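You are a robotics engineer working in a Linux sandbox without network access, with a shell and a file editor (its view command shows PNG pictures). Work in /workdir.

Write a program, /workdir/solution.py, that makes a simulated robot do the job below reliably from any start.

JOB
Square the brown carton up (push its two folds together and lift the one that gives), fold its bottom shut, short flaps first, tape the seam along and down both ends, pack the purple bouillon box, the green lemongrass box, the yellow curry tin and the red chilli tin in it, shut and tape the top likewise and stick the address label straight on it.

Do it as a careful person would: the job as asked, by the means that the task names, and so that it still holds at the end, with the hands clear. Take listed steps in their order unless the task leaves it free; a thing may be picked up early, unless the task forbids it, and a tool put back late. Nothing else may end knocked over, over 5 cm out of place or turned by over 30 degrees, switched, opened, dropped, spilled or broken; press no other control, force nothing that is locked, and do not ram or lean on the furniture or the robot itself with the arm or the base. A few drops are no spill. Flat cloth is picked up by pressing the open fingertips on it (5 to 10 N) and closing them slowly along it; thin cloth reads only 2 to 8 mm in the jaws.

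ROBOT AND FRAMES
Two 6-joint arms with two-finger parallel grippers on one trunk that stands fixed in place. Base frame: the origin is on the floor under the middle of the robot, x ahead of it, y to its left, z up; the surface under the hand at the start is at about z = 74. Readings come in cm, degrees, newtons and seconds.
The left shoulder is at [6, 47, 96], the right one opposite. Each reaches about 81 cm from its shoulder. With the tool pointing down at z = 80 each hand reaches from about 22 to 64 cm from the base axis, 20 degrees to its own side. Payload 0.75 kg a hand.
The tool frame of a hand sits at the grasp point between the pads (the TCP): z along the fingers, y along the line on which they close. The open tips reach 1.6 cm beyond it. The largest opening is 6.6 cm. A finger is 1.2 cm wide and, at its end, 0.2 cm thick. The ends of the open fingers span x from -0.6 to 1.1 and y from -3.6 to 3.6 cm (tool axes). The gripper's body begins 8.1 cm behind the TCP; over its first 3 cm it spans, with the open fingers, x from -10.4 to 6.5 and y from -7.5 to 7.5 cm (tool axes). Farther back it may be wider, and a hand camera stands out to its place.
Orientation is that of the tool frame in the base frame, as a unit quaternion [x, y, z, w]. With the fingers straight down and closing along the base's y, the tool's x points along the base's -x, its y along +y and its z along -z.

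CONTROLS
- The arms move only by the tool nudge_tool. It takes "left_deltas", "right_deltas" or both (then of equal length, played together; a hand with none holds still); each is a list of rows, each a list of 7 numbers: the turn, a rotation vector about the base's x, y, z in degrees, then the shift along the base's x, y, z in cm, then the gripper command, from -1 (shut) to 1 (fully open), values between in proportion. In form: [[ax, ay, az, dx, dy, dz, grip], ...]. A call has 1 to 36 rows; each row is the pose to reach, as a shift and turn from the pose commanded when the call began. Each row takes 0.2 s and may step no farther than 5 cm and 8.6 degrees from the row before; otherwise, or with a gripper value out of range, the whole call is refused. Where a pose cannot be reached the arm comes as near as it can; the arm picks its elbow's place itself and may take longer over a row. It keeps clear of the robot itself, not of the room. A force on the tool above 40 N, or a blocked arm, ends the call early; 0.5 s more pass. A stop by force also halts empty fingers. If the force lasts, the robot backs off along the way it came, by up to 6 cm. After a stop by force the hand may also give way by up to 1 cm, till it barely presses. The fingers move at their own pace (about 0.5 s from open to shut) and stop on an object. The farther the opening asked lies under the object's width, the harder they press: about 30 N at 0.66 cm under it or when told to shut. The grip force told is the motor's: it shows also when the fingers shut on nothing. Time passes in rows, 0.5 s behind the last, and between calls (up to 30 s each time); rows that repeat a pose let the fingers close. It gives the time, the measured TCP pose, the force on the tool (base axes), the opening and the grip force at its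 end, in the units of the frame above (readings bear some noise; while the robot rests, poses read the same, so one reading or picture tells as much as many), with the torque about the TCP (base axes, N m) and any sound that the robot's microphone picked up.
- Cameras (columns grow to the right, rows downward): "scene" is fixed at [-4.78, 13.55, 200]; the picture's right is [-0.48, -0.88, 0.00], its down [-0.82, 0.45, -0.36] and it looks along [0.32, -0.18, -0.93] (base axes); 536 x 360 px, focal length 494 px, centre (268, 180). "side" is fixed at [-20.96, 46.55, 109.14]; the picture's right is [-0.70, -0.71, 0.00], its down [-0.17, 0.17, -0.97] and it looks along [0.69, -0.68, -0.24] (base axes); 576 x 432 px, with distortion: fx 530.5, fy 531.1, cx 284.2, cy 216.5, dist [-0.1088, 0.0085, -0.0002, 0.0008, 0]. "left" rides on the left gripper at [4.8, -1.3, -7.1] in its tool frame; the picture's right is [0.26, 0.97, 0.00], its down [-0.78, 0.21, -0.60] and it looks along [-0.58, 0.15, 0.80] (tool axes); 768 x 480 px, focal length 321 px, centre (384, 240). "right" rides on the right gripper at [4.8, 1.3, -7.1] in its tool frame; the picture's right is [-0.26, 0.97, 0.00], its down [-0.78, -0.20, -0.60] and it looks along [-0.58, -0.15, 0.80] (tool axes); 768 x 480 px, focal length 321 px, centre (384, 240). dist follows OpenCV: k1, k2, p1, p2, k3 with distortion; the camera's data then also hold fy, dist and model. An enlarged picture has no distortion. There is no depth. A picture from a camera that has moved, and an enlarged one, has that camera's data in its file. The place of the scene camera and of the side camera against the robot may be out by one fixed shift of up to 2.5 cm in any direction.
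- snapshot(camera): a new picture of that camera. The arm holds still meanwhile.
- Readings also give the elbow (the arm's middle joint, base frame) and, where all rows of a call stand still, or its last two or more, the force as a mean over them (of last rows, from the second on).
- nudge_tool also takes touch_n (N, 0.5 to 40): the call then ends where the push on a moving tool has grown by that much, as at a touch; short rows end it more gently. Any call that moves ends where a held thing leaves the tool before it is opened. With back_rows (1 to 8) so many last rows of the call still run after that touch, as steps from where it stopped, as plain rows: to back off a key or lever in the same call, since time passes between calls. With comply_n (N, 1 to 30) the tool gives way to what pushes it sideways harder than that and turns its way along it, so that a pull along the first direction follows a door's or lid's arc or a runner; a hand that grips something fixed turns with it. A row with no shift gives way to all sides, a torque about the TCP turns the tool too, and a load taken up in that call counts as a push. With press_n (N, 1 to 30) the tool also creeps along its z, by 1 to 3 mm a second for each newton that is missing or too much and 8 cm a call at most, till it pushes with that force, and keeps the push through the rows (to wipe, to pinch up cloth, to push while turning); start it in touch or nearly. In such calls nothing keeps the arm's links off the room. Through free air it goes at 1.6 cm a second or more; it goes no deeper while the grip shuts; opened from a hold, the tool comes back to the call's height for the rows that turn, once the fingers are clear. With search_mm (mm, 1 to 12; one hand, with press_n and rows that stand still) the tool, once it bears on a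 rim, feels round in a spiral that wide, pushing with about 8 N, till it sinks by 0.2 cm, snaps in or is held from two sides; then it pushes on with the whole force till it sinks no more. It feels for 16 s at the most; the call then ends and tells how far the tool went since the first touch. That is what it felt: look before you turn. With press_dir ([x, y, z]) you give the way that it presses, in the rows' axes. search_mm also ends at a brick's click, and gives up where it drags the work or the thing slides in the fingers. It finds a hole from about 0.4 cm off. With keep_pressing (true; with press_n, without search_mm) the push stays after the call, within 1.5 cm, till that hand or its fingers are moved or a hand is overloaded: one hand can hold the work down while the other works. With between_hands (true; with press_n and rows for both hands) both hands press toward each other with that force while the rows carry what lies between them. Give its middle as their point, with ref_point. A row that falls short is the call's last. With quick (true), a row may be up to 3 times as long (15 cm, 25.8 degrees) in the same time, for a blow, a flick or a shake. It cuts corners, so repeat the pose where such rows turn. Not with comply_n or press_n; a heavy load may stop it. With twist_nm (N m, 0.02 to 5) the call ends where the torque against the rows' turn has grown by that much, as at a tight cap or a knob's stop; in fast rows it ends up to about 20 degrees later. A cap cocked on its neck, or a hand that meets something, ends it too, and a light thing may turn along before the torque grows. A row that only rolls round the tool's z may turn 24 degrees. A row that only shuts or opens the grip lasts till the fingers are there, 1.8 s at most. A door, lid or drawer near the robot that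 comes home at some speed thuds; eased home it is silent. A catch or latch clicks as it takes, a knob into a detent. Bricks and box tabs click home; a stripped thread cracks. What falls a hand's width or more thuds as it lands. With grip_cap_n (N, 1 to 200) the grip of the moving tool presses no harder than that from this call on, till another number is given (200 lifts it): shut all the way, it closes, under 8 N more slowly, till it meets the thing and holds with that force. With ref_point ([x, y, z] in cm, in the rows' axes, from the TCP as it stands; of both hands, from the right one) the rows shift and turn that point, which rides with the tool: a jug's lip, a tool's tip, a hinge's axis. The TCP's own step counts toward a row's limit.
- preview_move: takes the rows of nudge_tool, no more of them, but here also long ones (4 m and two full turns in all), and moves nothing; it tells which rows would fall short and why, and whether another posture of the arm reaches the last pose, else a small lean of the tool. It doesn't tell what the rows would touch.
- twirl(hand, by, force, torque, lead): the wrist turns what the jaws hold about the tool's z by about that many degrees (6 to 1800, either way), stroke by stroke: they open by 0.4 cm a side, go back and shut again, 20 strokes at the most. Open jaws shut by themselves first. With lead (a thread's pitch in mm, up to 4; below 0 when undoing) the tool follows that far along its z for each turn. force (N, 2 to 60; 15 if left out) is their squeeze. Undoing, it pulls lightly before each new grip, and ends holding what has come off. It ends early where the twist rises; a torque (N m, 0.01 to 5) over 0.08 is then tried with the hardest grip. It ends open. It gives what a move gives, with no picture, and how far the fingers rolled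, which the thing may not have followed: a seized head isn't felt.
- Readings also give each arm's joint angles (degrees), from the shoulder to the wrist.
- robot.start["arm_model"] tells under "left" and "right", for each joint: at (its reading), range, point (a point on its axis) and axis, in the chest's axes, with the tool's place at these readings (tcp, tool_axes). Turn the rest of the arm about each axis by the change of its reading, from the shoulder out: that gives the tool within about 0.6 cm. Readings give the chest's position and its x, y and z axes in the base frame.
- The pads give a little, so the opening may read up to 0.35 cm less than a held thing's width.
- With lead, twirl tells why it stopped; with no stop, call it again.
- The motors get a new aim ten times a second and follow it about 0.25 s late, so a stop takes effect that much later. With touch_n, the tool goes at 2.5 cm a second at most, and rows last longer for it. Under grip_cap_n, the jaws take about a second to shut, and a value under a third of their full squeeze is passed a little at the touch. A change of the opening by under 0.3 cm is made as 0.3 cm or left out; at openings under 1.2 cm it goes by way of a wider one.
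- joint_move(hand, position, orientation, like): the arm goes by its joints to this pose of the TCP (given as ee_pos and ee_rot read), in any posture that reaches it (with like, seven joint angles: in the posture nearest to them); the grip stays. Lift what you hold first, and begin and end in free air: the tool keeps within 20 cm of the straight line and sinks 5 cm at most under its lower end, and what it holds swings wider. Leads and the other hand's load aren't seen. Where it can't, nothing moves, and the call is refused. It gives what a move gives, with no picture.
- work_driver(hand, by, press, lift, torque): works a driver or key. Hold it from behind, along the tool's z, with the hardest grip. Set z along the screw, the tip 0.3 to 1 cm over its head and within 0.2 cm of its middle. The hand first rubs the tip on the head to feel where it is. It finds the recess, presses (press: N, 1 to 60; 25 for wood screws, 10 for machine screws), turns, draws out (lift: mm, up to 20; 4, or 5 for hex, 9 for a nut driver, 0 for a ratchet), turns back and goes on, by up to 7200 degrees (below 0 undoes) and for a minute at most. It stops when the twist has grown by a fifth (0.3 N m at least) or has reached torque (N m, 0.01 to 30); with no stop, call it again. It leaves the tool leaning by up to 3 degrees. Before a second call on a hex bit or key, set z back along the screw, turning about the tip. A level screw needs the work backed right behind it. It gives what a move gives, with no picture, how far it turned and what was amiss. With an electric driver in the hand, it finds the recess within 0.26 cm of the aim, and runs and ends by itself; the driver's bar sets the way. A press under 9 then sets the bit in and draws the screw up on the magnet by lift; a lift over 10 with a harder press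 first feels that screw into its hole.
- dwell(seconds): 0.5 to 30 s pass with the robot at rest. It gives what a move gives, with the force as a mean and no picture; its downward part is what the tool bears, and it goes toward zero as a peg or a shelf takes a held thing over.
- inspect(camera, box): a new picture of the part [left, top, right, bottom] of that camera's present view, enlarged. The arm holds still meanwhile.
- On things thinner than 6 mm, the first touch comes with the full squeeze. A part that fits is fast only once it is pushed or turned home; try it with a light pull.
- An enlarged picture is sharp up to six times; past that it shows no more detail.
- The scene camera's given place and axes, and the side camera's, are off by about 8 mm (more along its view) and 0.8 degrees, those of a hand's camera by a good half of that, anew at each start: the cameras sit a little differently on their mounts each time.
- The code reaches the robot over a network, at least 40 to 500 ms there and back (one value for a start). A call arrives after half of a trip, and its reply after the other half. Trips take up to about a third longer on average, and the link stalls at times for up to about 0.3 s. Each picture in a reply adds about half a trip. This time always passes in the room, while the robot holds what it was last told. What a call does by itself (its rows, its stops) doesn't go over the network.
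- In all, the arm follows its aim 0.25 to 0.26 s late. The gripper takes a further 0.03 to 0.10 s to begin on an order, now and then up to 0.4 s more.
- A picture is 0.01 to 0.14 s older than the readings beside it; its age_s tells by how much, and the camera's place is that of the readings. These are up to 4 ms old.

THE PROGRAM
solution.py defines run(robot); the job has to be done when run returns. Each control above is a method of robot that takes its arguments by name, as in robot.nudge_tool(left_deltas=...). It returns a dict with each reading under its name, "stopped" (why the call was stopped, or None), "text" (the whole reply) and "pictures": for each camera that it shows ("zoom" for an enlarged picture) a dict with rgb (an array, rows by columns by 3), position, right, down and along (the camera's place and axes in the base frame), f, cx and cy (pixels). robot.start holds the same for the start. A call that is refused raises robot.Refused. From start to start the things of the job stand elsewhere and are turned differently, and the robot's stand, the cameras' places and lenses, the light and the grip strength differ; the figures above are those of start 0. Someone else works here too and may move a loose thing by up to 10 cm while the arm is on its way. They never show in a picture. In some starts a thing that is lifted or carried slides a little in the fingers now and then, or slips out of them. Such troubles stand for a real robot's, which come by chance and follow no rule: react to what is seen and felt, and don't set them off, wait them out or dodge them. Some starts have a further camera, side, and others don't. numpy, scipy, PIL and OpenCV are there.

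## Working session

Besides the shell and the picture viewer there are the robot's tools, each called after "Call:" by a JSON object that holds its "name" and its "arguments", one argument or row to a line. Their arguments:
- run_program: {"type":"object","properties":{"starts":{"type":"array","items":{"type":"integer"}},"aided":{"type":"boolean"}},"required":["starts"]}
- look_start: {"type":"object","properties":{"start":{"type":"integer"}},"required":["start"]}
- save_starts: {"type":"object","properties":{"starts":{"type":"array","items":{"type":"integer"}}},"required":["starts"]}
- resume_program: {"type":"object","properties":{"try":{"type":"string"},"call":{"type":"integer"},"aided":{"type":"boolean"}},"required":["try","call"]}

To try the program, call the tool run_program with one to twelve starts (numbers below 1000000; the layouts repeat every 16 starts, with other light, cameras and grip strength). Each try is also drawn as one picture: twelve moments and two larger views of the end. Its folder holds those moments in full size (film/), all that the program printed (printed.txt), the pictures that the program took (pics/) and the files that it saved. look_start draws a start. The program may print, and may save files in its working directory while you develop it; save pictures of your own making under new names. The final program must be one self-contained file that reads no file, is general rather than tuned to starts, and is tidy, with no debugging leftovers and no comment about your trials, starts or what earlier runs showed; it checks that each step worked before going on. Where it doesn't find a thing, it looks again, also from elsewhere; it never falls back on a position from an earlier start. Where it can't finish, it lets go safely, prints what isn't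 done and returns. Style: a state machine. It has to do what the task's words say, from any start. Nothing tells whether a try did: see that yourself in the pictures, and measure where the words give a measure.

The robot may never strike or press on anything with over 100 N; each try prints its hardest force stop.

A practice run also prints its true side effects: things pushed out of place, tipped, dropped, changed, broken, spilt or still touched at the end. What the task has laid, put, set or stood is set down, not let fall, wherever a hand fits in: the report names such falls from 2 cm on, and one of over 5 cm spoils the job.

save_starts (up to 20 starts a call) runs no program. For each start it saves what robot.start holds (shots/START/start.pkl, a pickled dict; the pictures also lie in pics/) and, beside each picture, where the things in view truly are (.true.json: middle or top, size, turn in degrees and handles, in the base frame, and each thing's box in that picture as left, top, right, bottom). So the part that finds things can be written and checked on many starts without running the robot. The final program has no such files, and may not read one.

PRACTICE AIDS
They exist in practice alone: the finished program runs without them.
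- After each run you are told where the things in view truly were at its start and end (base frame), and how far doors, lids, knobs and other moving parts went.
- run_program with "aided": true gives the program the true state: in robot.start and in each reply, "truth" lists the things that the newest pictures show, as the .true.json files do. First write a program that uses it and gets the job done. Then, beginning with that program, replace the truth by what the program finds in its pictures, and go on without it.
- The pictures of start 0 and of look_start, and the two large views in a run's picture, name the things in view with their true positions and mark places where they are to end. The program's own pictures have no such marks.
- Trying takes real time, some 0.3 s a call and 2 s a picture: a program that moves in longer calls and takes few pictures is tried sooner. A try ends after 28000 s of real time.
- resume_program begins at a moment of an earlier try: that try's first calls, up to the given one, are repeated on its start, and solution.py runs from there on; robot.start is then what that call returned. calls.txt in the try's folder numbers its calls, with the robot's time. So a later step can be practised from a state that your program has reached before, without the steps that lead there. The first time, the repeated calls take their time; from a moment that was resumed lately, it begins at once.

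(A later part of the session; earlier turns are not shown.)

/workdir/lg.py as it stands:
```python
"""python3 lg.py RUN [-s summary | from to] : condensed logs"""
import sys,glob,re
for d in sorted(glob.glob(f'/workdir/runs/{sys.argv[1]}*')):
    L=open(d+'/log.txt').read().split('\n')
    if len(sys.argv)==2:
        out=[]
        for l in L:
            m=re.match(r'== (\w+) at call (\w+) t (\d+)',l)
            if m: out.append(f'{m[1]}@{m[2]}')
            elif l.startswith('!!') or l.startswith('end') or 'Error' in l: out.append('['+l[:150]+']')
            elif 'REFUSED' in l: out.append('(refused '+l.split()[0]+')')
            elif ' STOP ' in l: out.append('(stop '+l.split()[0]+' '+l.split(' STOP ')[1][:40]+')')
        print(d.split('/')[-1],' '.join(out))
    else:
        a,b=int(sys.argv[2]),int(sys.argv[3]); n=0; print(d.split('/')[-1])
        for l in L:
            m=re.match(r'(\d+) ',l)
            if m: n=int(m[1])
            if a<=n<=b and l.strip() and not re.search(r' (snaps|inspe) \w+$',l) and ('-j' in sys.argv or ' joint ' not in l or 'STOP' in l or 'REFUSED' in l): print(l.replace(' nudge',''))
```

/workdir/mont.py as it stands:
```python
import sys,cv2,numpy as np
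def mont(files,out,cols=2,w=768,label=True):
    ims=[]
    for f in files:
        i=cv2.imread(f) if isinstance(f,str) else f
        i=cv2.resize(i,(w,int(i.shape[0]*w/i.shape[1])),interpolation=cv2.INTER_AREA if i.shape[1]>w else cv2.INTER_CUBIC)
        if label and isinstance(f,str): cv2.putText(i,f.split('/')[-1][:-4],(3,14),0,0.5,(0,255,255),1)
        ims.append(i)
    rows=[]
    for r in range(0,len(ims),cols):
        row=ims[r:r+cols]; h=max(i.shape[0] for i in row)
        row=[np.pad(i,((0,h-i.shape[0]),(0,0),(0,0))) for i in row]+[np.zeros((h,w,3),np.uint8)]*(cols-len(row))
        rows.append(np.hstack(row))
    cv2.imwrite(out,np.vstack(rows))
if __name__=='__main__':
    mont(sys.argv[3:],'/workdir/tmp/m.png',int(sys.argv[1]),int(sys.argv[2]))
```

```bash
cd /workdir && sed -n 1,340p src/p6_job.py
```

```text
# ------------------------------------------------------------------- the job

TASKS = ('square the carton', 'fold its bottom', 'tape its bottom', 'pack the goods', 'fold its top', 'tape its top', 'stick the label on')
PINCH_U, SCOOP_TILT, TUBE = 13.0, 50, 25.2


class Job(Bench):
    """Each state is a method that does one step, checks it and names the next state."""

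    # Where to go on after trouble in a state, if not in the same one.
    AFTER_TROUBLE = dict(calibrate='survey', stand_up='make_room', square='make_room', long_flaps='short_flaps',
                         fetch_gun='review', tape='review', return_gun='review', check_tape='review')

    def __init__(self, robot):
        super().__init__(robot)
        self.done, self.depth, self.gun_home, self.gun_grip = 0, None, None, None

    def run(self, state='survey'):
        troubles = []
        while state:
            try:
                state = getattr(self, state)()
            except (Trouble, self.hands.robot.Refused) as trouble:
                print(f'{state}: {trouble}')
                troubles.append((state, self.done, len(self.packed)))
                self.let_go()
                if troubles.count(troubles[-1]) > 4 or len(troubles) > 20:
                    print('Not done: ' + ', '.join(TASKS[self.done:]) + '.')
                    return
                state = self.AFTER_TROUBLE.get(state, state)
        print('The carton is packed, taped and labelled.')

    def let_go(self):
        """Put down what is held, open the hands and take them away; each part is tried whatever the others do."""
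        def clear(arm):
            arm.held = np.zeros((0, 3))
            arm.goal = arm.pose
            arm.grip(min(OPEN, arm.width + 2.5), grip_cap_n=200)
            if self.hands.room(arm, arm.q) < 3:
                back = shifted(arm.goal, -4 * arm.goal[:3, 2])
                arm.move([back, shifted(back, Z * 6)], cm=1.5, loaded=True)
        put_back, self.put_back = self.put_back, None
        for step in [put_back] * bool(put_back) + [lambda: clear(self.right), lambda: clear(self.left),
                                                   lambda: self.park(self.right), lambda: self.park(self.left)]:
            try:
                step()
            except (Trouble, self.hands.robot.Refused) as trouble:
                print(f'while letting go: {trouble}')

    # Looking round

    def survey(self):
        self.eyes.forget()
        self.hands.obstacles = {'unseen': [block(np.eye(4), (19, 85), (-100, 100), (0, 84))]}
        self.park(self.left, self.right)
        for view in self.views(self.flat.region, self.hands.arms):
            place = self.flat.seek(view)
            if place is not None:
                self.eyes.errors[30:] = place
                if self.eyes.calibrate(view if view.arm else self.eyes.scene(at(on_table(*place), FLAT_CARTON), 9), FLAT_CARTON):
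                    return 'calibrate'
        raise Trouble('did not find the flat carton')

    def calibrate(self):
        """Picture the carton from widely different postures, which shows each joint's offset."""
        middle, rng = at(on_table(*self.eyes.errors[30:]), (7.5, 0, 0)), self.hands.rng
        for arm in self.hands.arms:
            postures = []
            while len(postures) < 40:
                eye = middle + rng.uniform((max(-24, 21 - middle[0]), -25, 22), (14, 25, 38)) + Y * 8 * arm.sign
                T = arm.look_pose(eye, middle + rng.normal(0, (4, 4, 0)), heading(rng.uniform(0, 360)) + Z * rng.uniform(-0.3, 0.5))
                postures += [q for q in arm.postures(T) if arm.margin(q) > 8 and abs(q[3]) < 120 and self.hands.room(arm, q) > 5][:1]
            spread, chosen = np.array(postures) * (1, 1, 1, 0.6, 1, 0.3), [0]
            while len(chosen) < 9:
                chosen.append(int(np.linalg.norm(spread[:, None] - spread[chosen], axis=2).min(1).argmax()))
            fitted = 0
            while chosen:
                k = min(chosen, key=lambda k: np.abs(postures[k] - arm.q).sum())
                chosen.remove(k)
                arm.travel(postures[k])
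                self.hands.call('dwell', seconds=0.5)
                fitted += self.eyes.calibrate(self.eyes.hand(arm), FLAT_CARTON)
            self.park(arm)
            if fitted < 6:
                raise Trouble(f'the {arm.side} camera\'s pictures of the carton do not agree')
        return 'take_stock'

    def take_stock(self):
        for things in ([self.flat], self.goods + [self.label], [self.gun]):
            self.locate(things, self.hands.arms)
        del self.hands.obstacles['unseen']
        self.edge = min(thing.points[:, 0].min() for thing in self.goods + [self.flat])
        self.work = V(np.clip(self.edge + 11.5, 40, 41), -14.5, -46)
        return 'make_room'

    # Squaring the carton

    @staticmethod
    def scoop_pose(T, v, z):
        return T @ tip_pose(aim(tilt(Y, SCOOP_TILT), X), V(PINCH_U, v, z), 3.5)

    @staticmethod
    def raising(T, table, *stages):
        """Tool poses under the carton's near edge, by its angle, by how far its far edge has slid on and by the opening."""
        return [T @ tip_pose(aim(tilt(Y, min(SCOOP_TILT, 88 - a)), X), V(PINCH_U, 13.6 + slid, table + 0.35) - 24.7 * V(0, cosd(a), -sind(a)), width / 2 + 0.2)
                for a, slid, width in stages]

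    def sweep(self, place):
        """Places that the flat carton passes on its way to a new one."""
        return [place_of(blend(self.flat.posed(self.flat.place) @ pose(p=7.5 * X), on_table(*place) @ pose(p=7.5 * X), t) @ pose(p=-7.5 * X))
                for t in np.linspace(0, 1, 5)]

    def in_the_way(self, blocks):
        return [good for good in self.goods if distance(blocks, at(good.pose, good.hull)).min() < 0.4]

    def scoop_place(self):
        """The nearest place of the flat carton at which the right hand has room to scoop it up."""
        rim = grid(*self.flat.extents[0][:2], (1, 1), 9)[::9]
        fixed, now = self.gun.blocks() + self.label.blocks(), at(self.flat.pose, rim)
        low, high = np.minimum(now.min(0), (0, -49, 0)), np.maximum(now.max(0), (63, 20, 99))
        room = min(0.8, distance(fixed, now).min() - 0.05)
        moves = [(np.hypot(x, y) + 0.3 * abs(a), x, y, a) for x in np.arange(-9, 18, 1.5) for y in np.arange(-12, 13, 1.5) for a in range(-24, 41, 4)]
        best = None
        for cost, x, y, a in sorted(moves):
            if best and cost > best[0]:
                break
            middle = at(self.flat.pose, 7.5 * X) + (x, y, 0)
            place = place_of(pose(turn(Z, self.flat.place[2] + a), middle) @ pose(p=-7.5 * X))
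            T, spare = on_table(*place), 0.9 * (cost > 0)
            start = self.scoop_pose(T, -14.3, 0)
            hand = at(start, self.right.shapes[-1])
            if min(start[0, 3] - self.edge + 1.5, distance(FURNITURE[1:], hand).min() + 0.6, distance(fixed, hand).min() - 0.5) < spare:
                continue
            if self.right.plan([start] + self.raising(T, 0, (0, 0, OPEN), (50, 2.4, 0), (88, -14, 0)))[0] < 5 + spare * 3:
                continue
            way = self.sweep(place)
            swept = np.vstack([at(on_table(*p), rim) for p in way])
            if distance(fixed, swept).min() > room and (swept >= low - 0.1).all() and (swept <= high + 0.1).all():
                blocks = [b for p in way[1:] if cost > 0 for b in self.flat.blocks(p)] + [block(T, (2, 22), (-28, -12), (0, 5))]
                cost += 7 * len(self.in_the_way(blocks))
                if not best or cost < best[0]:
                    best = cost, place, blocks
        if not best:
            raise Trouble('no room to pick the carton up')
        return best[1:]

    def make_room(self):
        """Clear the goods from where the carton is worked on, and draw it to where it can be picked up."""
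        self.park(self.left, self.right)
        self.locate([self.flat] + self.goods, self.hands.arms)
        place, needed = self.scoop_place()
        needed += [block(on_table(*self.work), (-15, 15), (-15, 15), (0, 18), 15)]
        blocking = self.in_the_way(needed) or [good for good in self.goods if not self.gettable(good, good.place)]
        if blocking:
            if not any(self.move_aside(good, needed) for good in blocking):
                raise Trouble('no free place for the goods')
            return 'make_room'
        if norm(place - self.flat.place) < 0.1:
            return 'stand_up'
        arm, old = self.right, self.flat.place
        away = bearing(at(self.flat.pose, 7.5 * X) - arm.shoulder) - old[2]
        K = tip_pose(aim(tilt(heading(away), 15), -heading(away)), V(7.5, 0, 1.0))
        arm.grip(OPEN, hold=0)
        arm.goto([shifted(self.flat.pose @ K, Z * 6), on_table(*place) @ K])
        self.sight(self.flat, arm)
        arm.move(shifted(self.flat.pose @ K, Z * 1.0))
        arm.feel(-Z, 3)
        sink = arm.goal[2, 3] - (self.flat.pose @ K)[2, 3] - 0.3
        arm.move([shifted(on_table(*p) @ K, Z * sink) for p in self.sweep(place)], cm=1, deg=3, loaded=True)
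        arm.shift(Z * 7, loaded=True)
        self.park(arm)
        self.locate([self.flat], self.hands.arms)
        if norm(self.flat.place - place) > 0.7 * norm(old - place) + 0.7:
            raise Trouble('the carton did not follow the hand')
        return 'make_room'

    def stand_up(self):
        """Slide a finger under the back flap where it overhangs, raise the carton on its far edge and grip it."""
        arm = self.right
        arm.grip(OPEN, hold=0)
        T = self.flat.pose
        arm.goto([self.scoop_pose(T, -14.3, 8), self.scoop_pose(T, -14.3, 0), self.scoop_pose(T, -10, 0),
                  T @ pose(aim(-Z, X), (PINCH_U, 0, 26))])
        self.sight(self.flat, arm)
        T = self.flat.pose
        arm.move([self.scoop_pose(T, -14.3, 4), self.scoop_pose(T, -14.3, 1.0)])
        table = at(arm.feel(-Z, 3), (0, 3.5, TIP))[2] - TABLE
        hover = self.scoop_pose(T, -14.3, table + 0.35)
        arm.move([shifted(hover, Z * 0.55), hover], loaded=True)
        arm.settle(hover)
        arm.shift(T[:3, 1] * 3.2, cm=0.5, loaded=True)
        stages = [(a, np.interp(a, (0, 3, 53), (0.2, 0.4, 2.6)), np.interp(a, (12, 44, 47), (OPEN, 1.3, 0))) for a in np.linspace(1, 53, 33)]
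        stages += stages[-1:] * 3
        arm.play(self.raising(T, table, *stages), [width for *_, width in stages], loaded=True)
        if arm.width < 0.06:
            raise Trouble('the flap slipped off the finger')
        arm.move(self.raising(T, table, (62, -3, 0), (75, -8, 0), (88, -14, 0)), cm=2, loaded=True, carrying=True)
        arm.shift(Z * (TABLE + TUBE - 0.9 - arm.tip[2]), cm=0.5, loaded=True)
        arm.grip(1.4)
        arm.shift(-Z * 3, cm=0.5, loaded=True)
        arm.grip(0, hold=2)
        if arm.width < 0.06:
            raise Trouble('missed the flap')
        self.depth = TABLE + TUBE - arm.tip[2]
        del self.hands.obstacles['carton']
        return 'square'

    def square(self):
        """With the carton in the air, push its left fold round until the creases stay square; then set it down."""
        left, right = self.hands.arms
        tip_level = TABLE + TUBE - self.depth
        back = pose(turn(Z, -45), (43, -11, TABLE + 7))
        held = lambda T: T @ tip_pose(aim(-Z, X), Z * (tip_level - TABLE))
        right.move([shifted(blend(right.goal, held(back), 0.15), Z * 5), held(back)], carrying=True)
        self.hands.obstacles['carton'] = [block(back, (-25, 14), (-1.5, 1.5), (0, TUBE))]

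        def post(angle, off=0.0):
            along, out = -heading(angle), heading(angle + 90)
            pointing = -60 + 0.45 * (wrap(bearing(-out) - 45) + 60)
            return tip_pose(aim(heading(pointing), -Z), at(back, -9 * X + 11 * along + (0.4 + off) * out + Z * (TUBE - 9)))
        left.grip(0, hold=0)
        left.goto([shifted(post(0, 8), Z * 6), post(0, 6)] + [post(a) for a in range(0, 140, 20)])
        left.move([post(0, 6), post(0, 1)])
        self.box, first = Box((0, 0, -45), 88, False), 0
        for _ in range(3):
            left.move([post(a) for a in np.linspace(first, 152, 12)], cm=2, hold=5, loaded=True)
            left.move([post(a) for a in np.linspace(152, 85, 6)[1:]] + [post(80, 3)], loaded=True)
            first = 80
        left.move(post(80, 8))
        down = on_table(*self.work) @ pose(p=(-2, 7.68, 0))
        self.hands.move({left: shifted(left.goal, V(-3, 14, 4)), right: held(down)}, cm=1.5, loaded=True)
        right.grip(4)
        right.move(down @ tip_pose(aim(tilt(Y, 20), X), Z * (TUBE + 3)), loaded=True)
        self.box = Box(self.work, 88, False)
        self.note(self.box)
        self.park(left, right)
        self.see_box()
        if abs(self.box.state[3] - 90) > 9:
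            raise Trouble('the carton is not square')
        self.done = 1
        return 'short_flaps'

    # Folding

    def pinch_flap(self, arm, k, x, leans, goal=None, angles=()):
        """Take hold of a flap in a way that lets the hand carry the carton to a goal and turn the flap to the angles.
        Gives the tool's pose in the hinge's frame as a function of the flap's angle."""
        hinge, a0 = self.box.hinge(k), self.box.flaps[k]
        then = hinge if goal is None else on_table(*goal) @ inv(self.box.pose) @ hinge
        path = lambda how: ([hinge @ flap_pinch(a0, *how, r, x) for r in (10.5, 5.3)]
                            + [then @ flap_pinch(a, *how, 5.3, x) for a in (a0, *angles)])
        how = arm.choose([(camera, lean) for camera in (1, -1) for lean in leans], path)
        arm.grip(5, hold=0)
        arm.goto(path(how))
        self.see_box(arm)
        arm.move(self.box.hinge(k) @ flap_pinch(self.box.flaps[k], *how, 5.3, x), cm=1.5)
        arm.grip(0)
        if arm.width < 0.06:
            raise Trouble('missed the flap')
        return lambda a, r=5.3: flap_pinch(a, *how, r, x)

    def centre_box(self):
        """Slide the carton by its front flap to where both hands can work on it."""
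        box, arm = self.box, self.right
        if norm(box.state[:2] - self.work[:2]) < 1.5 and abs(wrap(box.state[2] - self.work[2])) < 5.5:
            return
        pinch = self.pinch_flap(arm, FRONT, 3, (-30, -15, 0, 15, 30), self.work)
        start, K = box.pose, inv(box.pose) @ arm.goal
        arm.move([blend(start, on_table(*self.work), t) @ K for t in np.linspace(0, 1, 7)[1:]], cm=2, loaded=True)
        box.state[:3] = self.work
        arm.grip(3)
        arm.move(box.hinge(FRONT) @ pinch(box.flaps[FRONT], 12), loaded=True)
        self.see_box(arm)

    def short_flaps(self):
        """Fold each short flap right round to its wall, so that it stays level; the other hand steadies the carton."""
        left, right = self.hands.arms
        box = self.box
        self.see_box(unsure=range(4))
        self.centre_box()
        if box.flaps[RIGHT] < 8:
            pinch = self.pinch_flap(right, RIGHT, 0, (0,), angles=(50,))
            hinge = box.hinge(RIGHT)
            right.move([hinge @ pinch(a) for a in (17, 34, 50)], deg=6, hold=2, loaded=True)
            right.move([hinge @ pinch(a) for a in (35, 20)], hold=0, loaded=True)
            right.grip(OPEN, hold=0)
            right.move(shifted(hinge @ pinch(10), Z * 4.5), loaded=True)
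            box.flaps[RIGHT] = 20
            self.see_box(right, unsure=[RIGHT])
        self.hands.move({}, {left: OPEN, right: OPEN}, hold=0)
        ready = lambda camera, first, out: [fingertip(on_flap(first, r, 1.2, -1.5 * camera), camera, out) for r in (10.5, 5.6)]
        stop = lambda camera, off: fingertip(V(-1.5 * camera, -0.45 - off, -1.2), camera, 35)
        first = {k: np.clip(box.flaps[k] - 8, -10, 60) for k in (LEFT, RIGHT)}
        paths = {(right, RIGHT): lambda c: ready(c, first[RIGHT], 20) + [T for _, T, _ in tuck(c, first[RIGHT], 20)],
                 (left, LEFT): lambda c: [stop(c, 5), stop(c, 0)] + [T for _, T, _ in tuck(c, first[LEFT], 35)]}
        camera = {}
        for (arm, k), path in paths.items():
            placed = lambda c: [box.hinge(k) @ T for T in path(c)]
            camera[k] = arm.choose((1, -1), placed)
            arm.goto(placed(camera[k]))
        self.see_box(left, right)
        self.hands.move({left: [box.hinge(LEFT) @ stop(camera[LEFT], off) for off in (2, 0)],
                         right: box.hinge(RIGHT) @ ready(camera[RIGHT], first[RIGHT], 20)[1]}, cm=1.5)
        way_back = {}
        for arm, k, out in ((right, RIGHT, 20), (left, LEFT, 35)):
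            if arm is left:
                box.flaps[RIGHT] = 150
                self.see_box(left, needed=False)
                left.move([box.hinge(k) @ T for T in (stop(camera[k], 1.5), ready(camera[k], first[k], out)[1])], loaded=True)
            rows = [(a, box.hinge(k) @ T, width) for a, T, width in tuck(camera[k], first[k], out)]
            _, poses, widths = zip(*rows + rows[-1:] * 4)
            arm.play(poses, widths, loaded=True)
            rows = [row[1:] for row in rows[::-1] if row[0] >= 88]
            way_back[arm] = rows + [(shifted(rows[-1][0], Z * z), OPEN) for z in (2, 4, 6, 7)]
        self.hands.play({arm: [T for T, _ in rows] for arm, rows in way_back.items()},
                        {arm: [w for _, w in rows] for arm, rows in way_back.items()}, loaded=True)
        box.flaps[[LEFT, RIGHT]] = 87
        self.hands.move({left: shifted(left.goal, Z * 3 - 7 * box.hinge(LEFT)[:3, 1]), right: shifted(right.goal, Z * 2 - 5 * box.hinge(RIGHT)[:3, 1] - 2 * box.pose[:3, 1])})
        self.see_box(left, right, unsure=(LEFT, RIGHT))
        if box.flaps[[LEFT, RIGHT]].min() < 81:
            raise Trouble('a short flap has sprung back')
        return 'long_flaps'

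    def long_flaps(self):
        """The left hand holds the back flap while the right one shuts the front flap; then it shuts its own and holds both down."""
        left, right = self.hands.arms
        box = self.box

        def front(a, off=0.1):
            p = on_flap(a, np.interp(a, (50, 90), (5.5, 5.3)), off, 1.5) + give(a, 2.2)
            return box.hinge(FRONT) @ fingertip(p, -1, np.interp(a, (50, 90), (22, 28)))

        def back(p, roll, width):
            R = aim(tilt(-X, 45), X)
            return box.hinge(BACK) @ tip_pose(turn(X, -roll) @ R, p + 5 * X, -np.sign(R[1, 1]) * width / 2)
        pinch = lambda a: back(on_flap(a, 5.3, -BOARD / 2) + Y * max(a, 0) / 60, a, 0)
        push = [(V(0, y, z), roll, width) for y, z, roll, width in
                ((6.1, 2.3, 54, 0.9), (6.5, 2.0, 48, 1.5), (6.9, 1.7, 42, 2.1), (7.1, 1.3, 36, 2.7), (7.1, 0.9, 30, 3.3), (7.1, 0.4, 24, 3.9),
```

```bash
cd /workdir && sed -n 340,680p src/p6_job.py
```

```text
                ((6.1, 2.3, 54, 0.9), (6.5, 2.0, 48, 1.5), (6.9, 1.7, 42, 2.1), (7.1, 1.3, 36, 2.7), (7.1, 0.9, 30, 3.3), (7.1, 0.4, 24, 3.9),
                 (7.0, -0.1, 18, 4.5), (6.8, -0.7, 12, 4.5), (6.5, -1.3, 6, 4.5), (6.1, -2.0, 0, 4.5), (5.6, -2.6, 0, 4.5), (5.3, -3, 0, 4.5))]
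        self.centre_box()
        self.hands.move({}, {left: 5, right: OPEN}, hold=0)
        a, b = min(box.flaps[FRONT], 45), min(box.flaps[BACK], 45)
        right.goto([front(a, 4), front(a), front(45), front(90)])
        left.goto([pinch(b) @ pose(p=-6.5 * Z), pinch(b), pinch(60), back(*push[-1])])
        self.see_box(left, right)
        a, b = min(box.flaps[FRONT], 45), min(box.flaps[BACK], 45)
        self.hands.move({left: pinch(b), right: front(a, 1.5)}, cm=1.5)
        left.grip(0)
        if left.width < 0.06:
            raise Trouble('missed the back flap')
        left.move(pinch(min(b, 2)), loaded=True)
        right.move([front(x) for x in np.r_[np.arange(a, 88, 15), 90, 96]], cm=0.8, loaded=True)
        box.flaps[[FRONT, BACK]] = 90, 0
        self.see_box(left, needed=False)
        self.hands.move({left: [pinch(x) for x in (15, 30, 45, 60)], right: front(96)}, deg=6, loaded=True)
        push += push[-1:] * 3
        left.play([back(*row) for row in push], [width for *_, width in push], loaded=True)
        right.shift(Z * 10 - 3 * box.pose[:3, 1], loaded=True)
        box.flaps[:] = 90
        self.note(box)
        self.park(right)
        self.see_box(left, unsure=(FRONT, BACK))
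        if box.flaps[[FRONT, BACK]].min() < 80:
            raise Trouble('a long flap is not shut')
        self.done = 5 if box.upright else 2
        return 'fetch_gun'

    # Taping

    def gun_lift(self, home):
        """From the grip on the lying gun's handle: up, half round so that the camera is below, and tilted out."""
        arm, box = self.right, self.box
        grip, R = home[:3, 3], home[:3, :3]
        radial = unit((grip - arm.shoulder) * (1, 1, 0))
        above, aside = arm.shoulder + radial * 38 + Z * 21, at(box.pose, (21, -4, box.top + 24))
        path = [pose(R, grip + (above - grip) * (1 - cosd(a), 1 - cosd(a), sind(a))) for a in (20, 40, 60, 90)]
        total = (box.state[2] - 90 - bearing(R[:, 0])) % 360 - 360 * (np.cross(radial, R[:, 0])[2] < 0)
        path += [pose(turn(Z, total * k / 4) @ R, above + (aside - above) * k / 8) for k in range(1, 5)]
        return path + [pose(box.pose[:3, :3] @ aim(tilt(Y, 70), -Y), aside)]

    def fetch_gun(self):
        """Lift the gun by its handle, so that it hangs nose down, and measure how it hangs."""
        arm, gun = self.right, self.gun
        self.locate([gun], [arm])
        grip = lambda twist: gun.pose @ pose(aim(-Z, heading(twist)), (-11.4, -1.8, GUN_LEVEL + 0.1))
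        path = lambda twist: [shifted(grip(twist), Z * 9), grip(twist)] + self.gun_lift(grip(twist))
        twist = max(range(-16, 17, 2), key=lambda twist: min(arm.plan(path(twist))[0], 4) - abs(twist) / 10)
        arm.grip(OPEN, hold=0)
        arm.goto(path(twist))
        self.sight(gun, arm)
        arm.move(grip(twist), cm=1.5)
        arm.grip(0, grip_cap_n=200)
        if not 1.4 < arm.width < 3:
            raise Trouble('missed the gun\'s handle')
        self.gun_home, self.put_back = grip(twist), self.lay_gun
        self.gun_grip = pose(aim(V(1, 0, -1), X), (-11.4, -1.8, -0.4))
        arm.move(self.gun_lift(self.gun_home), deg=8, loaded=True, carrying=True)
        del self.hands.obstacles[gun.name]
        for wide in (True, False):
            arm.move(self.with_gun(18, -1, -5), cm=2.5, deg=4, hold=3, loaded=True, carrying=True)
            self.see_gun(wide)
        return 'tape'

    def with_gun(self, x, z, lean):
        return self.box.pose @ pose(p=Z * self.box.top) @ gun_pose(x, z, lean) @ self.gun_grip

    def see_gun(self, wide):
        """Fit the gun's pose in the hand; it swivels about the line between the pads."""
        tool, G = self.right.pose, inv(self.gun_grip)
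        views = [self.eyes.hand(self.left), self.eyes.scene(at(tool @ G, GUN_TAPE), 8)]
        model = lambda x: at(tool @ nudged(x, np.zeros(3)) @ G, GUN_TAPE)
        start = likeliest(views, 'tape', model, [V(0, 0, 0, 0, a, 0) for a in (sorted(range(-24, 25, 2), key=abs) if wide else [0])])
        fit = Fit(views, 'tape', model, start, (0.6, 0.3, 0.6, 1.5, 3, 1.5), 16)
        if fit.share < 0.4 or fit.count < 25:
            raise Trouble('cannot see how the gun hangs')
        self.gun_grip = inv(nudged(fit.x, np.zeros(3)) @ G)

    def tape(self):
        """Roll the tape up the right wall, along the seam and down the left wall, then tip the blade into it."""
        left, right = self.hands.arms
        top = self.box.pose @ pose(p=Z * self.box.top)
        right.move(self.with_gun(15.5, -4.5, -10), cm=1.5, hold=2, loaded=True, carrying=True)
        sag = Z * right.lag[2]

        def roll(*waypoints, **how):
            right.move([shifted(self.with_gun(*w), sag) for w in waypoints], loaded=True, carrying=True, **how)
        roll((12.3, -4.8, -10), (10.3, -4.8, -10), cm=1, hold=2)
        roll((10.3, -0.6, -10), (9.8, -0.2, -10), (8, -0.2, -3), (1, -0.2, 0), cm=0.6)
        brace = lambda y, z, x=-4: top @ tip_pose(aim(tilt(V(0.45, -1, 0), 52), -Z), V(x, y, z))
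        left.shift(Z * 7, cm=1.5, loaded=True)
        left.move([shifted(left.goal, top[:3, :3] @ V(-3, 6, 1)), brace(11, 4.5, -7), brace(5.8, 2)], 0)
        left.move(brace(6.8, -3.5), cm=1, loaded=True)
        roll((-9.5, -0.2, 0), cm=0.8)
        roll(*[(-9.7 - lean / 104, 0.2, lean) for lean in (13, 26, 39, 52)], cm=2, deg=4)
        roll((-12.8, 0.5, 52), (-13, -0.7, 52), (-10.3, -1.5, 52), (-9.8, -2.7, 52), (-9.3, -4, 52), cm=0.6, deg=3)
        for lean in (40, 30, 22):
            roll((-9.3, -4.3, lean), cm=0.7, deg=3)
            if 'snap' in self.hands.heard:
                break
        roll((-14.5, -3.5, 35), (-15, 2.5, 42), cm=1.5)
        left.move([brace(7.5, 3), brace(14, 5, -10)], loaded=True)
        return 'return_gun'

    def lay_gun(self):
        """Set the gun's nose on the table where it lay, and lower the handle."""
        arm, home = self.right, self.gun_home
        if arm.width < 1.4:
            raise Trouble('the gun has slipped from the hand')
        x = at(inv(self.box.pose), at(arm.pose @ inv(self.gun_grip), ROLLER))[0]
        out = min(4, 46 - norm((home[:3, 3] - arm.shoulder)[:2]))
        lay = [shifted(home, home[:3, 0] * s + Z * (z - 3)) for s, z in
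               ((out, 31), (out, 25.5), (out - 6.3, 22.6), (out - 11.7, 18.5), ((out - 11.7) / 2, 13), (0, 6.8), (0, 3.2))]
        over = [self.with_gun(max(x, -11), 4, 25 * (x < 0)), self.with_gun(max(x, 0), 4, 0), self.with_gun(14, 4, 0)]
        arm.move(over + self.gun_lift(home)[-2:2:-1] + lay[:1], deg=8, loaded=True, carrying=True)
        arm.move(lay[1:], cm=1.5, loaded=True, carrying=True)
        arm.grip(OPEN)
        arm.shift(Z * 11, loaded=True)
        self.gun.place = place_of(home @ pose(np.diag([1, -1, -1]), (11.4, -1.8, 0)))
        self.note(self.gun)

    def return_gun(self):
        self.park(self.left)
        self.put_back = None
        self.lay_gun()
        self.park(self.right)
        self.locate([self.gun], [self.right])
        return 'check_tape'

    def check_tape(self):
        box = self.box
        self.see_box()
        seam = at(box.pose, [(x, y, box.top) for x in np.arange(-10.5, 11, 0.5) for y in (-0.7, 0.7)])
        shares = [coverage(self.eyes.scene(box.points), 'tape', seam)]
        for arm in self.hands.arms:
            end = at(box.pose, [(-11.35 * arm.sign, y, box.top - z) for z in (0.8, 1.6, 2.4, 3.2) for y in (-0.7, 0.7)])
            sides = [box.pose[:3, :3] @ V(-x * arm.sign, y, 14) for x in (11, 16) for y in (-6, 0, 6)]
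            shares.append(coverage(self.peek(arm, end.mean(0), sides), 'tape', end))
            self.park(arm)
        if None in shares or min(shares) < 0.85:
            raise Trouble('the tape does not cover the seam and both ends')
        self.done = 6 if box.upright else 3
        return 'stick_label' if box.upright else 'turn_over'

    def review(self):
        """After trouble with the taping: fold again if the flaps have opened, else hold the carton for another strip."""
        box, left = self.box, self.left
        self.see_box(unsure=(FRONT, BACK))
        if box.flaps[[FRONT, BACK]].min() < 75:
            return 'long_flaps'
        press = lambda z: box.pose @ tip_pose(aim(tilt(X, 45), -X), V(-5, 0, box.top + z))
        left.grip(4.5, hold=0)
        left.goto([press(5), press(-3)])
        left.move(press(-3), cm=1, loaded=True)
        return 'fetch_gun'

    # Turning over and packing

    def turn_over(self):
        """Clasp two opposite edges, roll the carton over about the line between the hands and set it down."""
        box, corner = self.box, V(11.35 - 3.3 * sind(40), 3.3 * cosd(40) - 7.85, 0)
        spot, last = V(self.work[0], self.work[1] + 1.5), -88
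        self.see_box()

        def clasp(arm, middle, line, roll, pitch, press):
            B = pose(turn(heading(line), roll) @ turn(Z, line - bearing(corner)), middle)
            inward = arm.sign * heading(-40)
            R = B[:3, :3] @ aim(inward, Z)
            return tip_pose(turn(np.cross(Z, R[:, 2]), 90 - pitch) @ R, at(B, -arm.sign * corner + inward * press))

        def legs(way):
            a, b, c = at(box.pose, Z * 11.5), V(43, -8, TABLE + 23), V(*spot, TABLE + 6.4)
            line = box.state[2] + bearing(corner)
            return [[(a + Z * 5, line, 0, 50, -5.5), (a, line, 0, 50, -4.5)], [(a, line, 0, 50, 1.3)],
                    [(a + Z * 5, line, 0, 50, 1.3), (b, -85, 0, 90, 1.6)], [(b, -85, way * r, 90, 1.6) for r in range(30, 181, 30)],
                    [(c + Z * 7, last, 180, 50, 1.3), (c, last, 180, 50, 1.3)],
                    [(c, last, 180, 50, -1), (c + Z * 2, last, 180, 48, -4.5), (c + Z * 8, last, 180, 48, -7)]]
        path = lambda arm, way: [clasp(arm, *x) for leg in legs(way) for x in leg]
        way = max((1, -1), key=lambda way: min(arm.plan(path(arm, way))[0] for arm in self.hands.arms))
        self.hands.move({}, {arm: OPEN for arm in self.hands.arms}, hold=0)
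        for arm in self.hands.arms:
            arm.goto(path(arm, way))
        self.see_box(*self.hands.arms)
        for k, (leg, cm) in enumerate(zip(legs(way), (2, 1, 2, 2, 1.5, 1.5))):
            self.hands.move({arm: [clasp(arm, *x) for x in leg] for arm in self.hands.arms}, cm=cm, deg=6, loaded=k > 0)
        self.box = Box((*spot, last + bearing(corner)), 90, True)
        self.note(self.box)
        return 'open_top'

    def open_top(self):
        """Bend the long flaps outward, so that the hand fits in."""
        left, right = self.hands.arms
        box = self.box
        self.park(left, right)
        self.see_box(unsure=range(4))
        self.centre_box()
        pinches = {right: (FRONT, self.pinch_flap(right, FRONT, 3, (-30, -15, 0, 15, 30), angles=(-55,))),
                   left: (BACK, self.pinch_flap(left, BACK, 5, (45,), angles=(-55,)))}
        flare = lambda angles, r=5.3, **how: self.hands.move(
            {arm: [box.hinge(k) @ shifted(pinch(a, r), Y * min(0, a + 20) / 15 * (arm is left)) for a in angles]
             for arm, (k, pinch) in pinches.items()}, loaded=True, **how)
        flare((-20, -37, -55), deg=5, hold=6)
        flare((-37, -24))
        self.hands.move({}, {left: 4, right: 4}, loaded=True)
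        flare((-24,), 12.5)
        box.flaps[[FRONT, BACK]] = -24
        self.note(box)
        self.park(left, right)
        self.see_box()
        if box.flaps[[FRONT, BACK]].max() > -14:
            raise Trouble('the top does not stay open')
        return 'pack'

    def packing_path(self, good, K, facing, roll):
        """Tool poses down into the carton: the boxes lie side by side in its middle, clear of the short flaps' swing,
        and each tin stands on a box. The hand rolls to reach a side while its body stays between the flaps."""
        under = next((g for g in self.packed if g.row == good.row), None) if good.round else None
        x, y = at(inv(self.box.pose), under.pose[:3, 3])[:2] * (1, good.row) if under else (0, 3.25)
        path = []
        for z, share in ((19.5 - good.level, 0), (8, 0), (4, 1), (0, 1)):
            T = pose(turn(X, roll * good.row * share) @ turn(Z, facing - bearing(K[:3, 0])))
            foot = V(np.clip(x, -0.5, 0.5), np.clip(y, 3, 4) * good.row * share, good.level + z - at(T, good.hull)[:, 2].min())
            path.append(self.box.pose @ shifted(T, foot) @ K)
        return path

    def pack(self):
        arm, box, good = self.right, self.box, self.loose[0]
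        self.park(self.left, self.right)
        self.see_box()
        if self.find_inside(good, arm, glance=True):
            return 'pack' if self.loose else 'short_flaps'
        self.locate(self.loose, self.hands.arms)
        grasps = list(self.packing_grasps(good, good.place))
        if not grasps:
            self.bring_in_reach(good)
            return 'pack'
        K = arm.choose(grasps, lambda K: [good.pose @ K])
        self.take(good, arm, K)
        good.level = self.floor_for(good)

        def worth(how):
            path = self.packing_path(good, K, *how)
            hand = np.vstack([at(T, arm.shapes[round(good.width + 1)]) for T in dense(path, 1.5)])
            return min(distance(box.shell(), hand).min(), 1.5) - how[1] / 40 + min(arm.plan(path)[0], 5)
        try:
            how = max([(facing, roll) for facing in (0, 180) for roll in range(4, 21, 2)], key=worth)
            arm.goto(self.packing_path(good, K, *how))
            self.check_grip(good, arm)
            self.see_box(arm)
            path = self.packing_path(good, K, *how)
            arm.move(path[0])
            arm.settle(path[0], 1)
            path = [shifted(T, arm.lag) for T in path]
            arm.move(path[1], cm=2, carrying=True)
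            arm.move(path[2:], cm=1.2, loaded=True, carrying=True)
        finally:
            good.level = 0.0
        self.release(good, arm)
        arm.move(path[2::-1], cm=2, loaded=True)
        if not self.find_inside(good, arm):
            raise Trouble(f'the {good.name} is not in the carton')
        return 'pack' if self.loose else 'short_flaps'

    def floor_for(self, good):
        return 2 * BOARD + sum(g.height for g in self.packed if g.row == good.row)

    def find_inside(self, good, arm, glance=False):
        """Look into the carton for a good; one that is found there counts as packed."""
        x, y = self.box.state[:2]
        target = V(x, y, TABLE + 3)
        view = self.eyes.scene(self.box.points) if glance else self.peek(arm, target, [Z * 31 + heading(a) * 2 for a in (0, 180)])
        good.level = self.floor_for(good)
        place = good.seek(view, (x - 10, x + 10, y - 10, y + 10))
        if place is None or (np.abs(at(inv(self.box.pose), V(*place[:2], 0))[:2]) > (10, 6.5)).any():
            good.level = 0.0
            return False
        good.place = place
        good.fit([view], place)
        self.hands.obstacles.pop(good.name, None)
        self.packed.append(good)
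        self.done = 3 if self.loose else 4
        return True

    # The label

    def stick_label(self):
        """Draw the label off its feeder, lay it along the back flap and dab it down with the other hand."""
        left, right = self.hands.arms
        box, label = self.box, self.label
        self.see_box()
        self.locate([label], self.hands.arms)
        flat_hand = aim(tilt(X, 65), -Y)
        end = lambda x, z=0.0: label.pose @ tip_pose(flat_hand, V(x - 5.7, 0, 7.5 + z))
        left.grip(3.5, hold=0)
        left.goto([end(-5, 3), end(-3), end(1.3), end(-8, 15)])
        self.sight(label, left)
        left.move(end(-2.5))
        left.settle(end(-2.5), 1)
        left.shift(label.pose[:3, 0] * 3.8, cm=1)
        left.grip(0)
        left.move([end(-2, 1.5), end(-6, 6), end(-8, 15)], cm=0.9, loaded=True)
        top = lambda: box.pose @ pose(p=(0, 3, box.top))
        lay = lambda x, z: top() @ tip_pose(flat_hand, V(x, 0, z))
        dab = lambda x, z: top() @ tip_pose(aim(tilt(V(-1, 1, 0), 25), -Y), V(x, 0, z))
        right.grip(0, hold=0)
        right.goto([dab(11, 9), dab(3, 0), dab(-4, 0)])
        left.held = grid((-4, 4), (-7, 7), (2, 12), 3)
        left.goto([lay(-2.5, 13), lay(-4.4, 0.6)])
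        self.see_box(right, needed=False)
        left.move(lay(-2.5, 11))
        left.move([lay(-2.5, 6.3), lay(-3.5, 4), lay(-4.4, 0.6)], cm=0.8, loaded=True)
        left.held = np.zeros((0, 3))
        right.move([dab(3.8, 3), dab(3.8, -0.6), dab(3.8, -0.6), dab(3.8, 1.5), dab(0, 1.5), dab(0, -0.6)], cm=1.2, loaded=True)
        left.grip(0.8)
        left.move(lay(-8, 1.2), cm=0.5, loaded=True)
        left.move(lay(-14, 6))
        for x in (-2.5, -4.6):
            right.move([shifted(right.goal, Z * 2.1), dab(x, 1.5), dab(x, -0.6)], cm=1.2, loaded=True)
        right.shift(Z * 8, loaded=True)
        self.park(left, right)
        return 'check_label'

    def check_label(self):
        box, label = self.box, self.label
        self.see_box()
        label.level = box.top - 7.5
        if not label.fit([self.eyes.scene(box.points)], place_of(box.pose @ pose(p=3 * Y)), 2.0, 25):
            raise Trouble('the label is not on the carton')
        if abs(wrap(label.place[2] - box.state[2])) > 6:
            raise Trouble('the label is askew')
        self.done = 7
        return None


def run(robot):
    Job(robot).run()
```

```bash
cd /workdir && python3 lg.py 077; ls runs/077_start17 | head -100 | tr '\n' ' '; echo; python3 lg.py 077_start16 195 260 | cut -c1-260
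```

```text
077_start16 survey@None calibrate@2 take_stock@64 make_room@64 make_room@97 make_room@119 make_room@134 stand_up@134 [!! stand_up: the flap slipped off the finger] make_room@160 stand_up@160 square@181 short_flaps@199 (stop 223 stopped in row 15 (right hand): the forc) [!! short_flaps: stopped in row 15 (right hand): the force on the tool passed its limit at 49 N (the readings are from after the stop); the commanded p] short_flaps@233 [!! short_flaps the carton does not look as it should] [end t 378 cpu 18]
077_start17 survey@None calibrate@2 take_stock@62 make_room@62 make_room@93 make_room@115 make_room@130 stand_up@130 square@154 short_flaps@173 [!! short_flaps: a short flap has sprung back] short_flaps@216 [!! short_flaps: a short flap has sprung back] short_flaps@245 [!! short_flaps a short flap has sprung back] [end t 349 cpu 24]
077_start21 survey@None calibrate@2 take_stock@66 make_room@66 make_room@99 make_room@114 stand_up@114 (stop 134 stopped in row 5 (right hand): the force) [!! stand_up: stopped in row 5 (right hand): the force on the tool passed its limit at 48 N (the readings are from after the stop); the commanded pose ] make_room@141 stand_up@141 square@165 (refused 168) short_flaps@185 long_flaps@215 fetch_gun@245 [!! fetch_gun: cannot see how the gun hangs] review@273 fetch_gun@278 [!! fetch_gun cannot see how the gun hangs] [end t 403 cpu 20]
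077_start24 survey@None calibrate@2 take_stock@62 make_room@62 stand_up@62 [!! stand_up: the flap slipped off the finger] make_room@96 make_room@113 make_room@133 make_room@152 stand_up@152 [!! stand_up: the flap slipped off the finger] make_room@179 make_room@200 make_room@218 stand_up@218 [!! stand_up out of the right arm's reach] [end t 292 cpu 21]
calls.txt f064_020_0.jpg f066_021_0.jpg f067_022_0.jpg f068_023_0.jpg f069_024_0.jpg f070_025_0.jpg f072_026_0.jpg f074_027_0.jpg f075_028_0.jpg f076_029_0.jpg f077_030_0.jpg f078_031_0.jpg f083_032_0.jpg f095_033_0.jpg f096_034_0.jpg f097_035_0.jpg f098_036_0.jpg f099_037_0.jpg f104_038_0.jpg f117_039_0.jpg f118_040_0.jpg f119_041_0.jpg f120_042_0.jpg f121_043_0.jpg f124_044_0.jpg f132_045_0.jpg f134_046_0.jpg f135_047_0.jpg f136_048_0.jpg f137_049_0.jpg f138_050_0.jpg f141_051_0.jpg f174_052_0.jpg f175_053_0.jpg f179_054_0.jpg f179_054_1.jpg f187_055_0.jpg f187_055_1.jpg f195_056_0.jpg f195_056_1.jpg f195_056_2.jpg f199_057_0.jpg f199_057_1.jpg f206_058_0.jpg f206_058_1.jpg f206_058_2.jpg f207_trouble_scene.jpg f208_trouble_left.jpg f209_trouble_right.jpg f217_059_0.jpg f224_060_0.jpg f224_060_1.jpg f224_060_2.jpg f228_061_0.jpg f228_061_1.jpg f235_062_0.jpg f235_062_1.jpg f235_062_2.jpg f236_trouble_scene.jpg f237_trouble_left.jpg f238_trouble_right.jpg f246_063_0.jpg f254_064_0.jpg f254_064_1.jpg f254_064_2.jpg f258_065_0.jpg f258_065_1.jpg f265_066_0.jpg f265_066_1.jpg f265_066_2.jpg f266_trouble_scene.jpg f267_trouble_left.jpg f268_trouble_right.jpg film film.png job_103.7_make_room.pkl job_130.9_make_room.pkl job_148.6_make_room.pkl job_148.6_stand_up.pkl job_178.3_square.pkl job_224.2_short_flaps.pkl job_281.9_short_flaps.pkl job_321.7_short_flaps.pkl job_5.4_calibrate.pkl job_79.2_make_room.pkl job_79.2_take_stock.pkl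 log.txt pics printed.txt solution.py 
077_start16
195 287s square:1413 R2 tip[44.4 -7.8 95.2] lag[-0.3 0.1 0.1] a0 F[-8 -9 -3] w3.96
196 289s square:1414 R5 tip[44.3 -7.8 101.8] lag[-0.2 0.1 0.4] a1 F[10 9 2] w3.96
    fit 200_058 card share 0.98 n 199 x[40.4 -15.2 -45.3 88.4 -1. -0.5 1.7 0. 2.3 0. -0.8 0.3] sd 0.12
      truth front[34.7 -20.1 86.6] yaw -45.0 tilt 90 
== short_flaps at call 199 t 296 cpu 13
    fit 201_059 card share 0.99 n 193 x[40.3 -15.2 -45.3 88.4 -1. -0.5 1.8 10. 2.2 0. -0.8 0.3] sd 0.14
      truth front[34.7 -20.1 86.6] yaw -45.0 tilt 90 
202 299s pinch_flap:1434<short_flaps:1463 R1 tip[32.8 -69.6 104.9] lag[0.1 0 0 ] a0 F[2 -2 -0] w4.96
    fit 205_060 card share 0.93 n 234 x[40.4 -15.1 -45.4 88.4 -1.8 0.5 2.6 10. 1.8 1.5 -3.6 0.3] sd 0.10
      truth front[34.7 -20.1 86.6] yaw -45.0 tilt 90 mid[40.2 -14.8 86.6] rbf-1 fbf0 bbf-0 rw88 bw92 lbf0 rtf0 lw88 ftf0
206 304s pinch_flap:1437<short_flaps:1463 R4 tip[48.4 -23.3 96.4] lag[-0.2 0.3 0.2] a1 F[6 2 2] w4.96
207 305s pinch_flap:1438<short_flaps:1463 R2 tip[48.3 -23.2 96.4] lag[-0.1 0.2 0.2] a1 F[4 3 4] w0.26
208 308s short_flaps:1465 R11 tip[45.7 -20.2 94.8] lag[-0.3 0.1 0.1] a1 F[1 -1 4] w0.27
209 310s short_flaps:1466 R6 tip[47.2 -21.8 96.1] lag[-0.2 0.1 0.2] a1 F[4 2 0] w0.26
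210 312s short_flaps:1467 R1 tip[47.2 -21.8 96.2] lag[-0.2 0.1 0.2] a0 F[2 2 -3] w6.60
211 313s short_flaps:1468 R3 tip[47.9 -22.5 101 ] lag[-0.3 0.2 0.1] a0 F[-8 -6 -3] w6.60
    fit 213_061 card share 0.81 n 271 x[40.5 -15. -44.4 87.6 -3.1 39.5 4. 10. 0.8 1.5 -4.3 2.3] sd 0.08
      truth front[34.8 -20.3 86.6] yaw -44.0 tilt 90 mid[40.4 -15. 86.6] rbf20 bbf-0 fbf0 rw87 bw93 lbf0 rtf0 lw87 btf0
214 315s short_flaps:1471 L1 tip[33.2 69.6 104.4] lag[-0 0.1 -0 ] a0 F[4 1 1] w6.60 R1 tip[47.9 -22.5 101 ] lag[-0.3 0.2 0.1] a0 F[-8 -6 -4] w6.60
    fit 221_062 card share 0.87 n 455 x[40.5 -15.2 -44.3 87.9 -1.7 38.9 2.5 10. 1.9 2. -4.5 0.9] sd 0.05
      truth front[34.8 -20.3 86.6] yaw -44.0 tilt 90 mid[40.4 -15. 86.6] rbf20 lw87 lbf0 bbf-0 rw87 ltf0 fbf0 bw93 rtf0
222 326s short_flaps:1483 L6 tip[29.1 -6.1 87.4] lag[0.2 -0.2 0.8] a1 F[-3 8 1] w6.60 R6 tip[50.6 -23.1 95.5] lag[-0 0.1 0.2] a0 F[1 0 3] w6.60
223 330s short_flaps:1493 R22 tip[49 -20.6 90.1] lag[0 -0.7 -3.4] a4 F[4 2 0] w5.64 STOP stopped in row 15 (right hand): the force on the tool passed its limit at 49 N (the readings are from after the stop); the commanded pose is now the measured one
    short_flaps:1493 play:323 play:422
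      truth front[ 35.5 -20.   86.6] yaw -44.0 tilt 90 mid[ 41.3 -14.9  86.6] rbf16 rw86 lw86 lbf0 ltf0 bbf-0 bw94 rtf0 fbf-1
!! short_flaps: stopped in row 15 (right hand): the force on the tool passed its limit at 49 N (the readings are from after the stop); the commanded pose is now the measured one
227 333s clear:1219<let_go:1227 R2 tip[49 -20.6 90.3] lag[-0 -0 -0.2] a0 F[5 2 -2] w6.56
228 335s clear:1222<let_go:1227 R8 tip[49.3 -22.1 100.6] lag[-0.2 -0 -0.8] a1 F[1 1 -4] w6.56
229 336s clear:1219<let_go:1227 L2 tip[29.3 -6.1 87.5] lag[0 0 -0] a0 F[0 3 -1] w6.60
230 339s clear:1222<let_go:1227 L8 tip[27.6 -4.5 97.4] lag[0.2 0 -0.6] a0 F[1 -2 -4] w6.60
== short_flaps at call 233 t 345 cpu 15
    fit 234_063 card share 0.90 n 209 x[40.6 -15.4 -44.8 85.6 46.5 13.6 -3.5 10. 1.9 2. -4.5 3.5] sd 0.11
      truth front[35.5 -20. 86.6] yaw -44.0 tilt 90 
235 347s short_flaps:1471 L1 tip[33.2 69.9 105.1] lag[0.1 0.1 -0.1] a0 F[3 3 -1] w6.60 R1 tip[32.8 -69.4 104.9] lag[0.1 -0.1 0 ] a0 F[3 -2 -2] w6.56
    fit 241_064 card share 0.76 n 347 x[41.2 -15.7 -46.3 87.3 51.7 18.2 -2.1 -1. 2.1 4.7 -7.6 -1.2] sd 0.06
      truth front[35.5 -20. 86.6] yaw -44.0 tilt 90 mid[41.3 -14.9 86.6] rbf16 lw86 lbf0 ltf0 rw86 bbf-0 fbf-1 bw94 rtf0
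242 358s short_flaps:1483 L6 tip[30.2 -6.3 88.2] lag[0.1 -0 0 ] a0 F[-4 9 0] w6.60 R6 tip[52.6 -26.1 95.3] lag[0 0.3 0.5] a1 F[16 5 2] w6.56
243 364s short_flaps:1493 R26 tip[49.5 -22.2 87 ] lag[-0.1 0.1 -0.4] a0 F[-4 -2 4] w2.24
    fit 245_065 card share 0.86 n 289 x[41.5 -16.1 -46.6 92.7 49.1 150. -5. -3. 4.2 4.7 -6.1 -1.8] sd 0.04
      truth front[36. -20.2 86.7] yaw -46.0 tilt 90 mid[41.7 -15.1 86.7] rbf157 rw88 lw88 lbf0 rtf0 ltf0 bw92 bbf-1 fbf-2
246 366s short_flaps:1490 L5 tip[29.9 -6.3 95.1] lag[-0 0 -0.1] a0 F[0 -4 -3] w6.60
247 373s short_flaps:1493 L26 tip[33.1 -9.8 87.2] lag[0.3 0.2 -0.5] a0 F[-1 0 -2] w2.19
248 377s short_flaps:1496 L15 tip[34.6 -10.9 97.3] lag[-0 0.1 0.2] a0 F[-8 13 -3] w6.58 R15 tip[48.3 -20.9 97.5] lag[0 0.1 0.2] a0 F[1 1 -3] w6.60
249 378s short_flaps:1499 L4 tip[29.5 -5.9 100.5] lag[0.1 -0 0 ] a0 F[6 -12 2] w6.58 R4 tip[50.5 -25.8 99.7] lag[-0 0.2 -0 ] a1 F[-8 -2 -2] w6.60
    fit 252_066 card share 0.58 n 395 x[40.9 -16.8 -46. 91. 51.4 103.7 -5.4 60. 4.2 4. -6.9 -3.8] sd 0.04
      truth front[35.5 -20.9 86.6] yaw -46.0 tilt 90 mid[41.1 -15.7 86.6] rbf95 lbf87 rw88 lw88 fbf-1 bbf-1 bw92 rtf0 ltf0
    fit 253_067 card share 0.62 n 519 x[40.9 -16.7 -46.4 91.3 50.9 93.4 -4.7 60. 6.1 3.3 -6. -2.8] sd 0.04
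      truth front[35.5 -20.9 86.6] yaw -46.0 tilt 90 mid[41.1 -15.7 86.6] rbf95 lbf87 rw88 lw88 fbf-1 bbf-1 bw92 rtf0 ltf0
    short_flaps:1500 see_box:1051
      truth front[ 35.5 -20.9  86.6] yaw -46.0 tilt 90 mid[ 41.1 -15.7  86.6] rbf95 lbf87 rw88 lw88 fbf-1 bbf-1 bw92 rtf0 ltf0
!! short_flaps the carton does not look as it should
stopped
end t 378 cpu 18
```

```bash
cd /workdir && ls runs/077_start17/f206_058_* runs/077_start16/f221_062_* runs/077_start16/f252_066_*; python3 mont.py 3 620 runs/077_start17/f206_058_* runs/077_start16/f221_062_* runs/077_start16/f252_066_*
```

```text
runs/077_start16/f221_062_0.jpg
runs/077_start16/f221_062_1.jpg
runs/077_start16/f221_062_2.jpg
runs/077_start16/f252_066_0.jpg
runs/077_start16/f252_066_1.jpg
runs/077_start16/f252_066_2.jpg
runs/077_start17/f206_058_0.jpg
runs/077_start17/f206_058_1.jpg
runs/077_start17/f206_058_2.jpg
```

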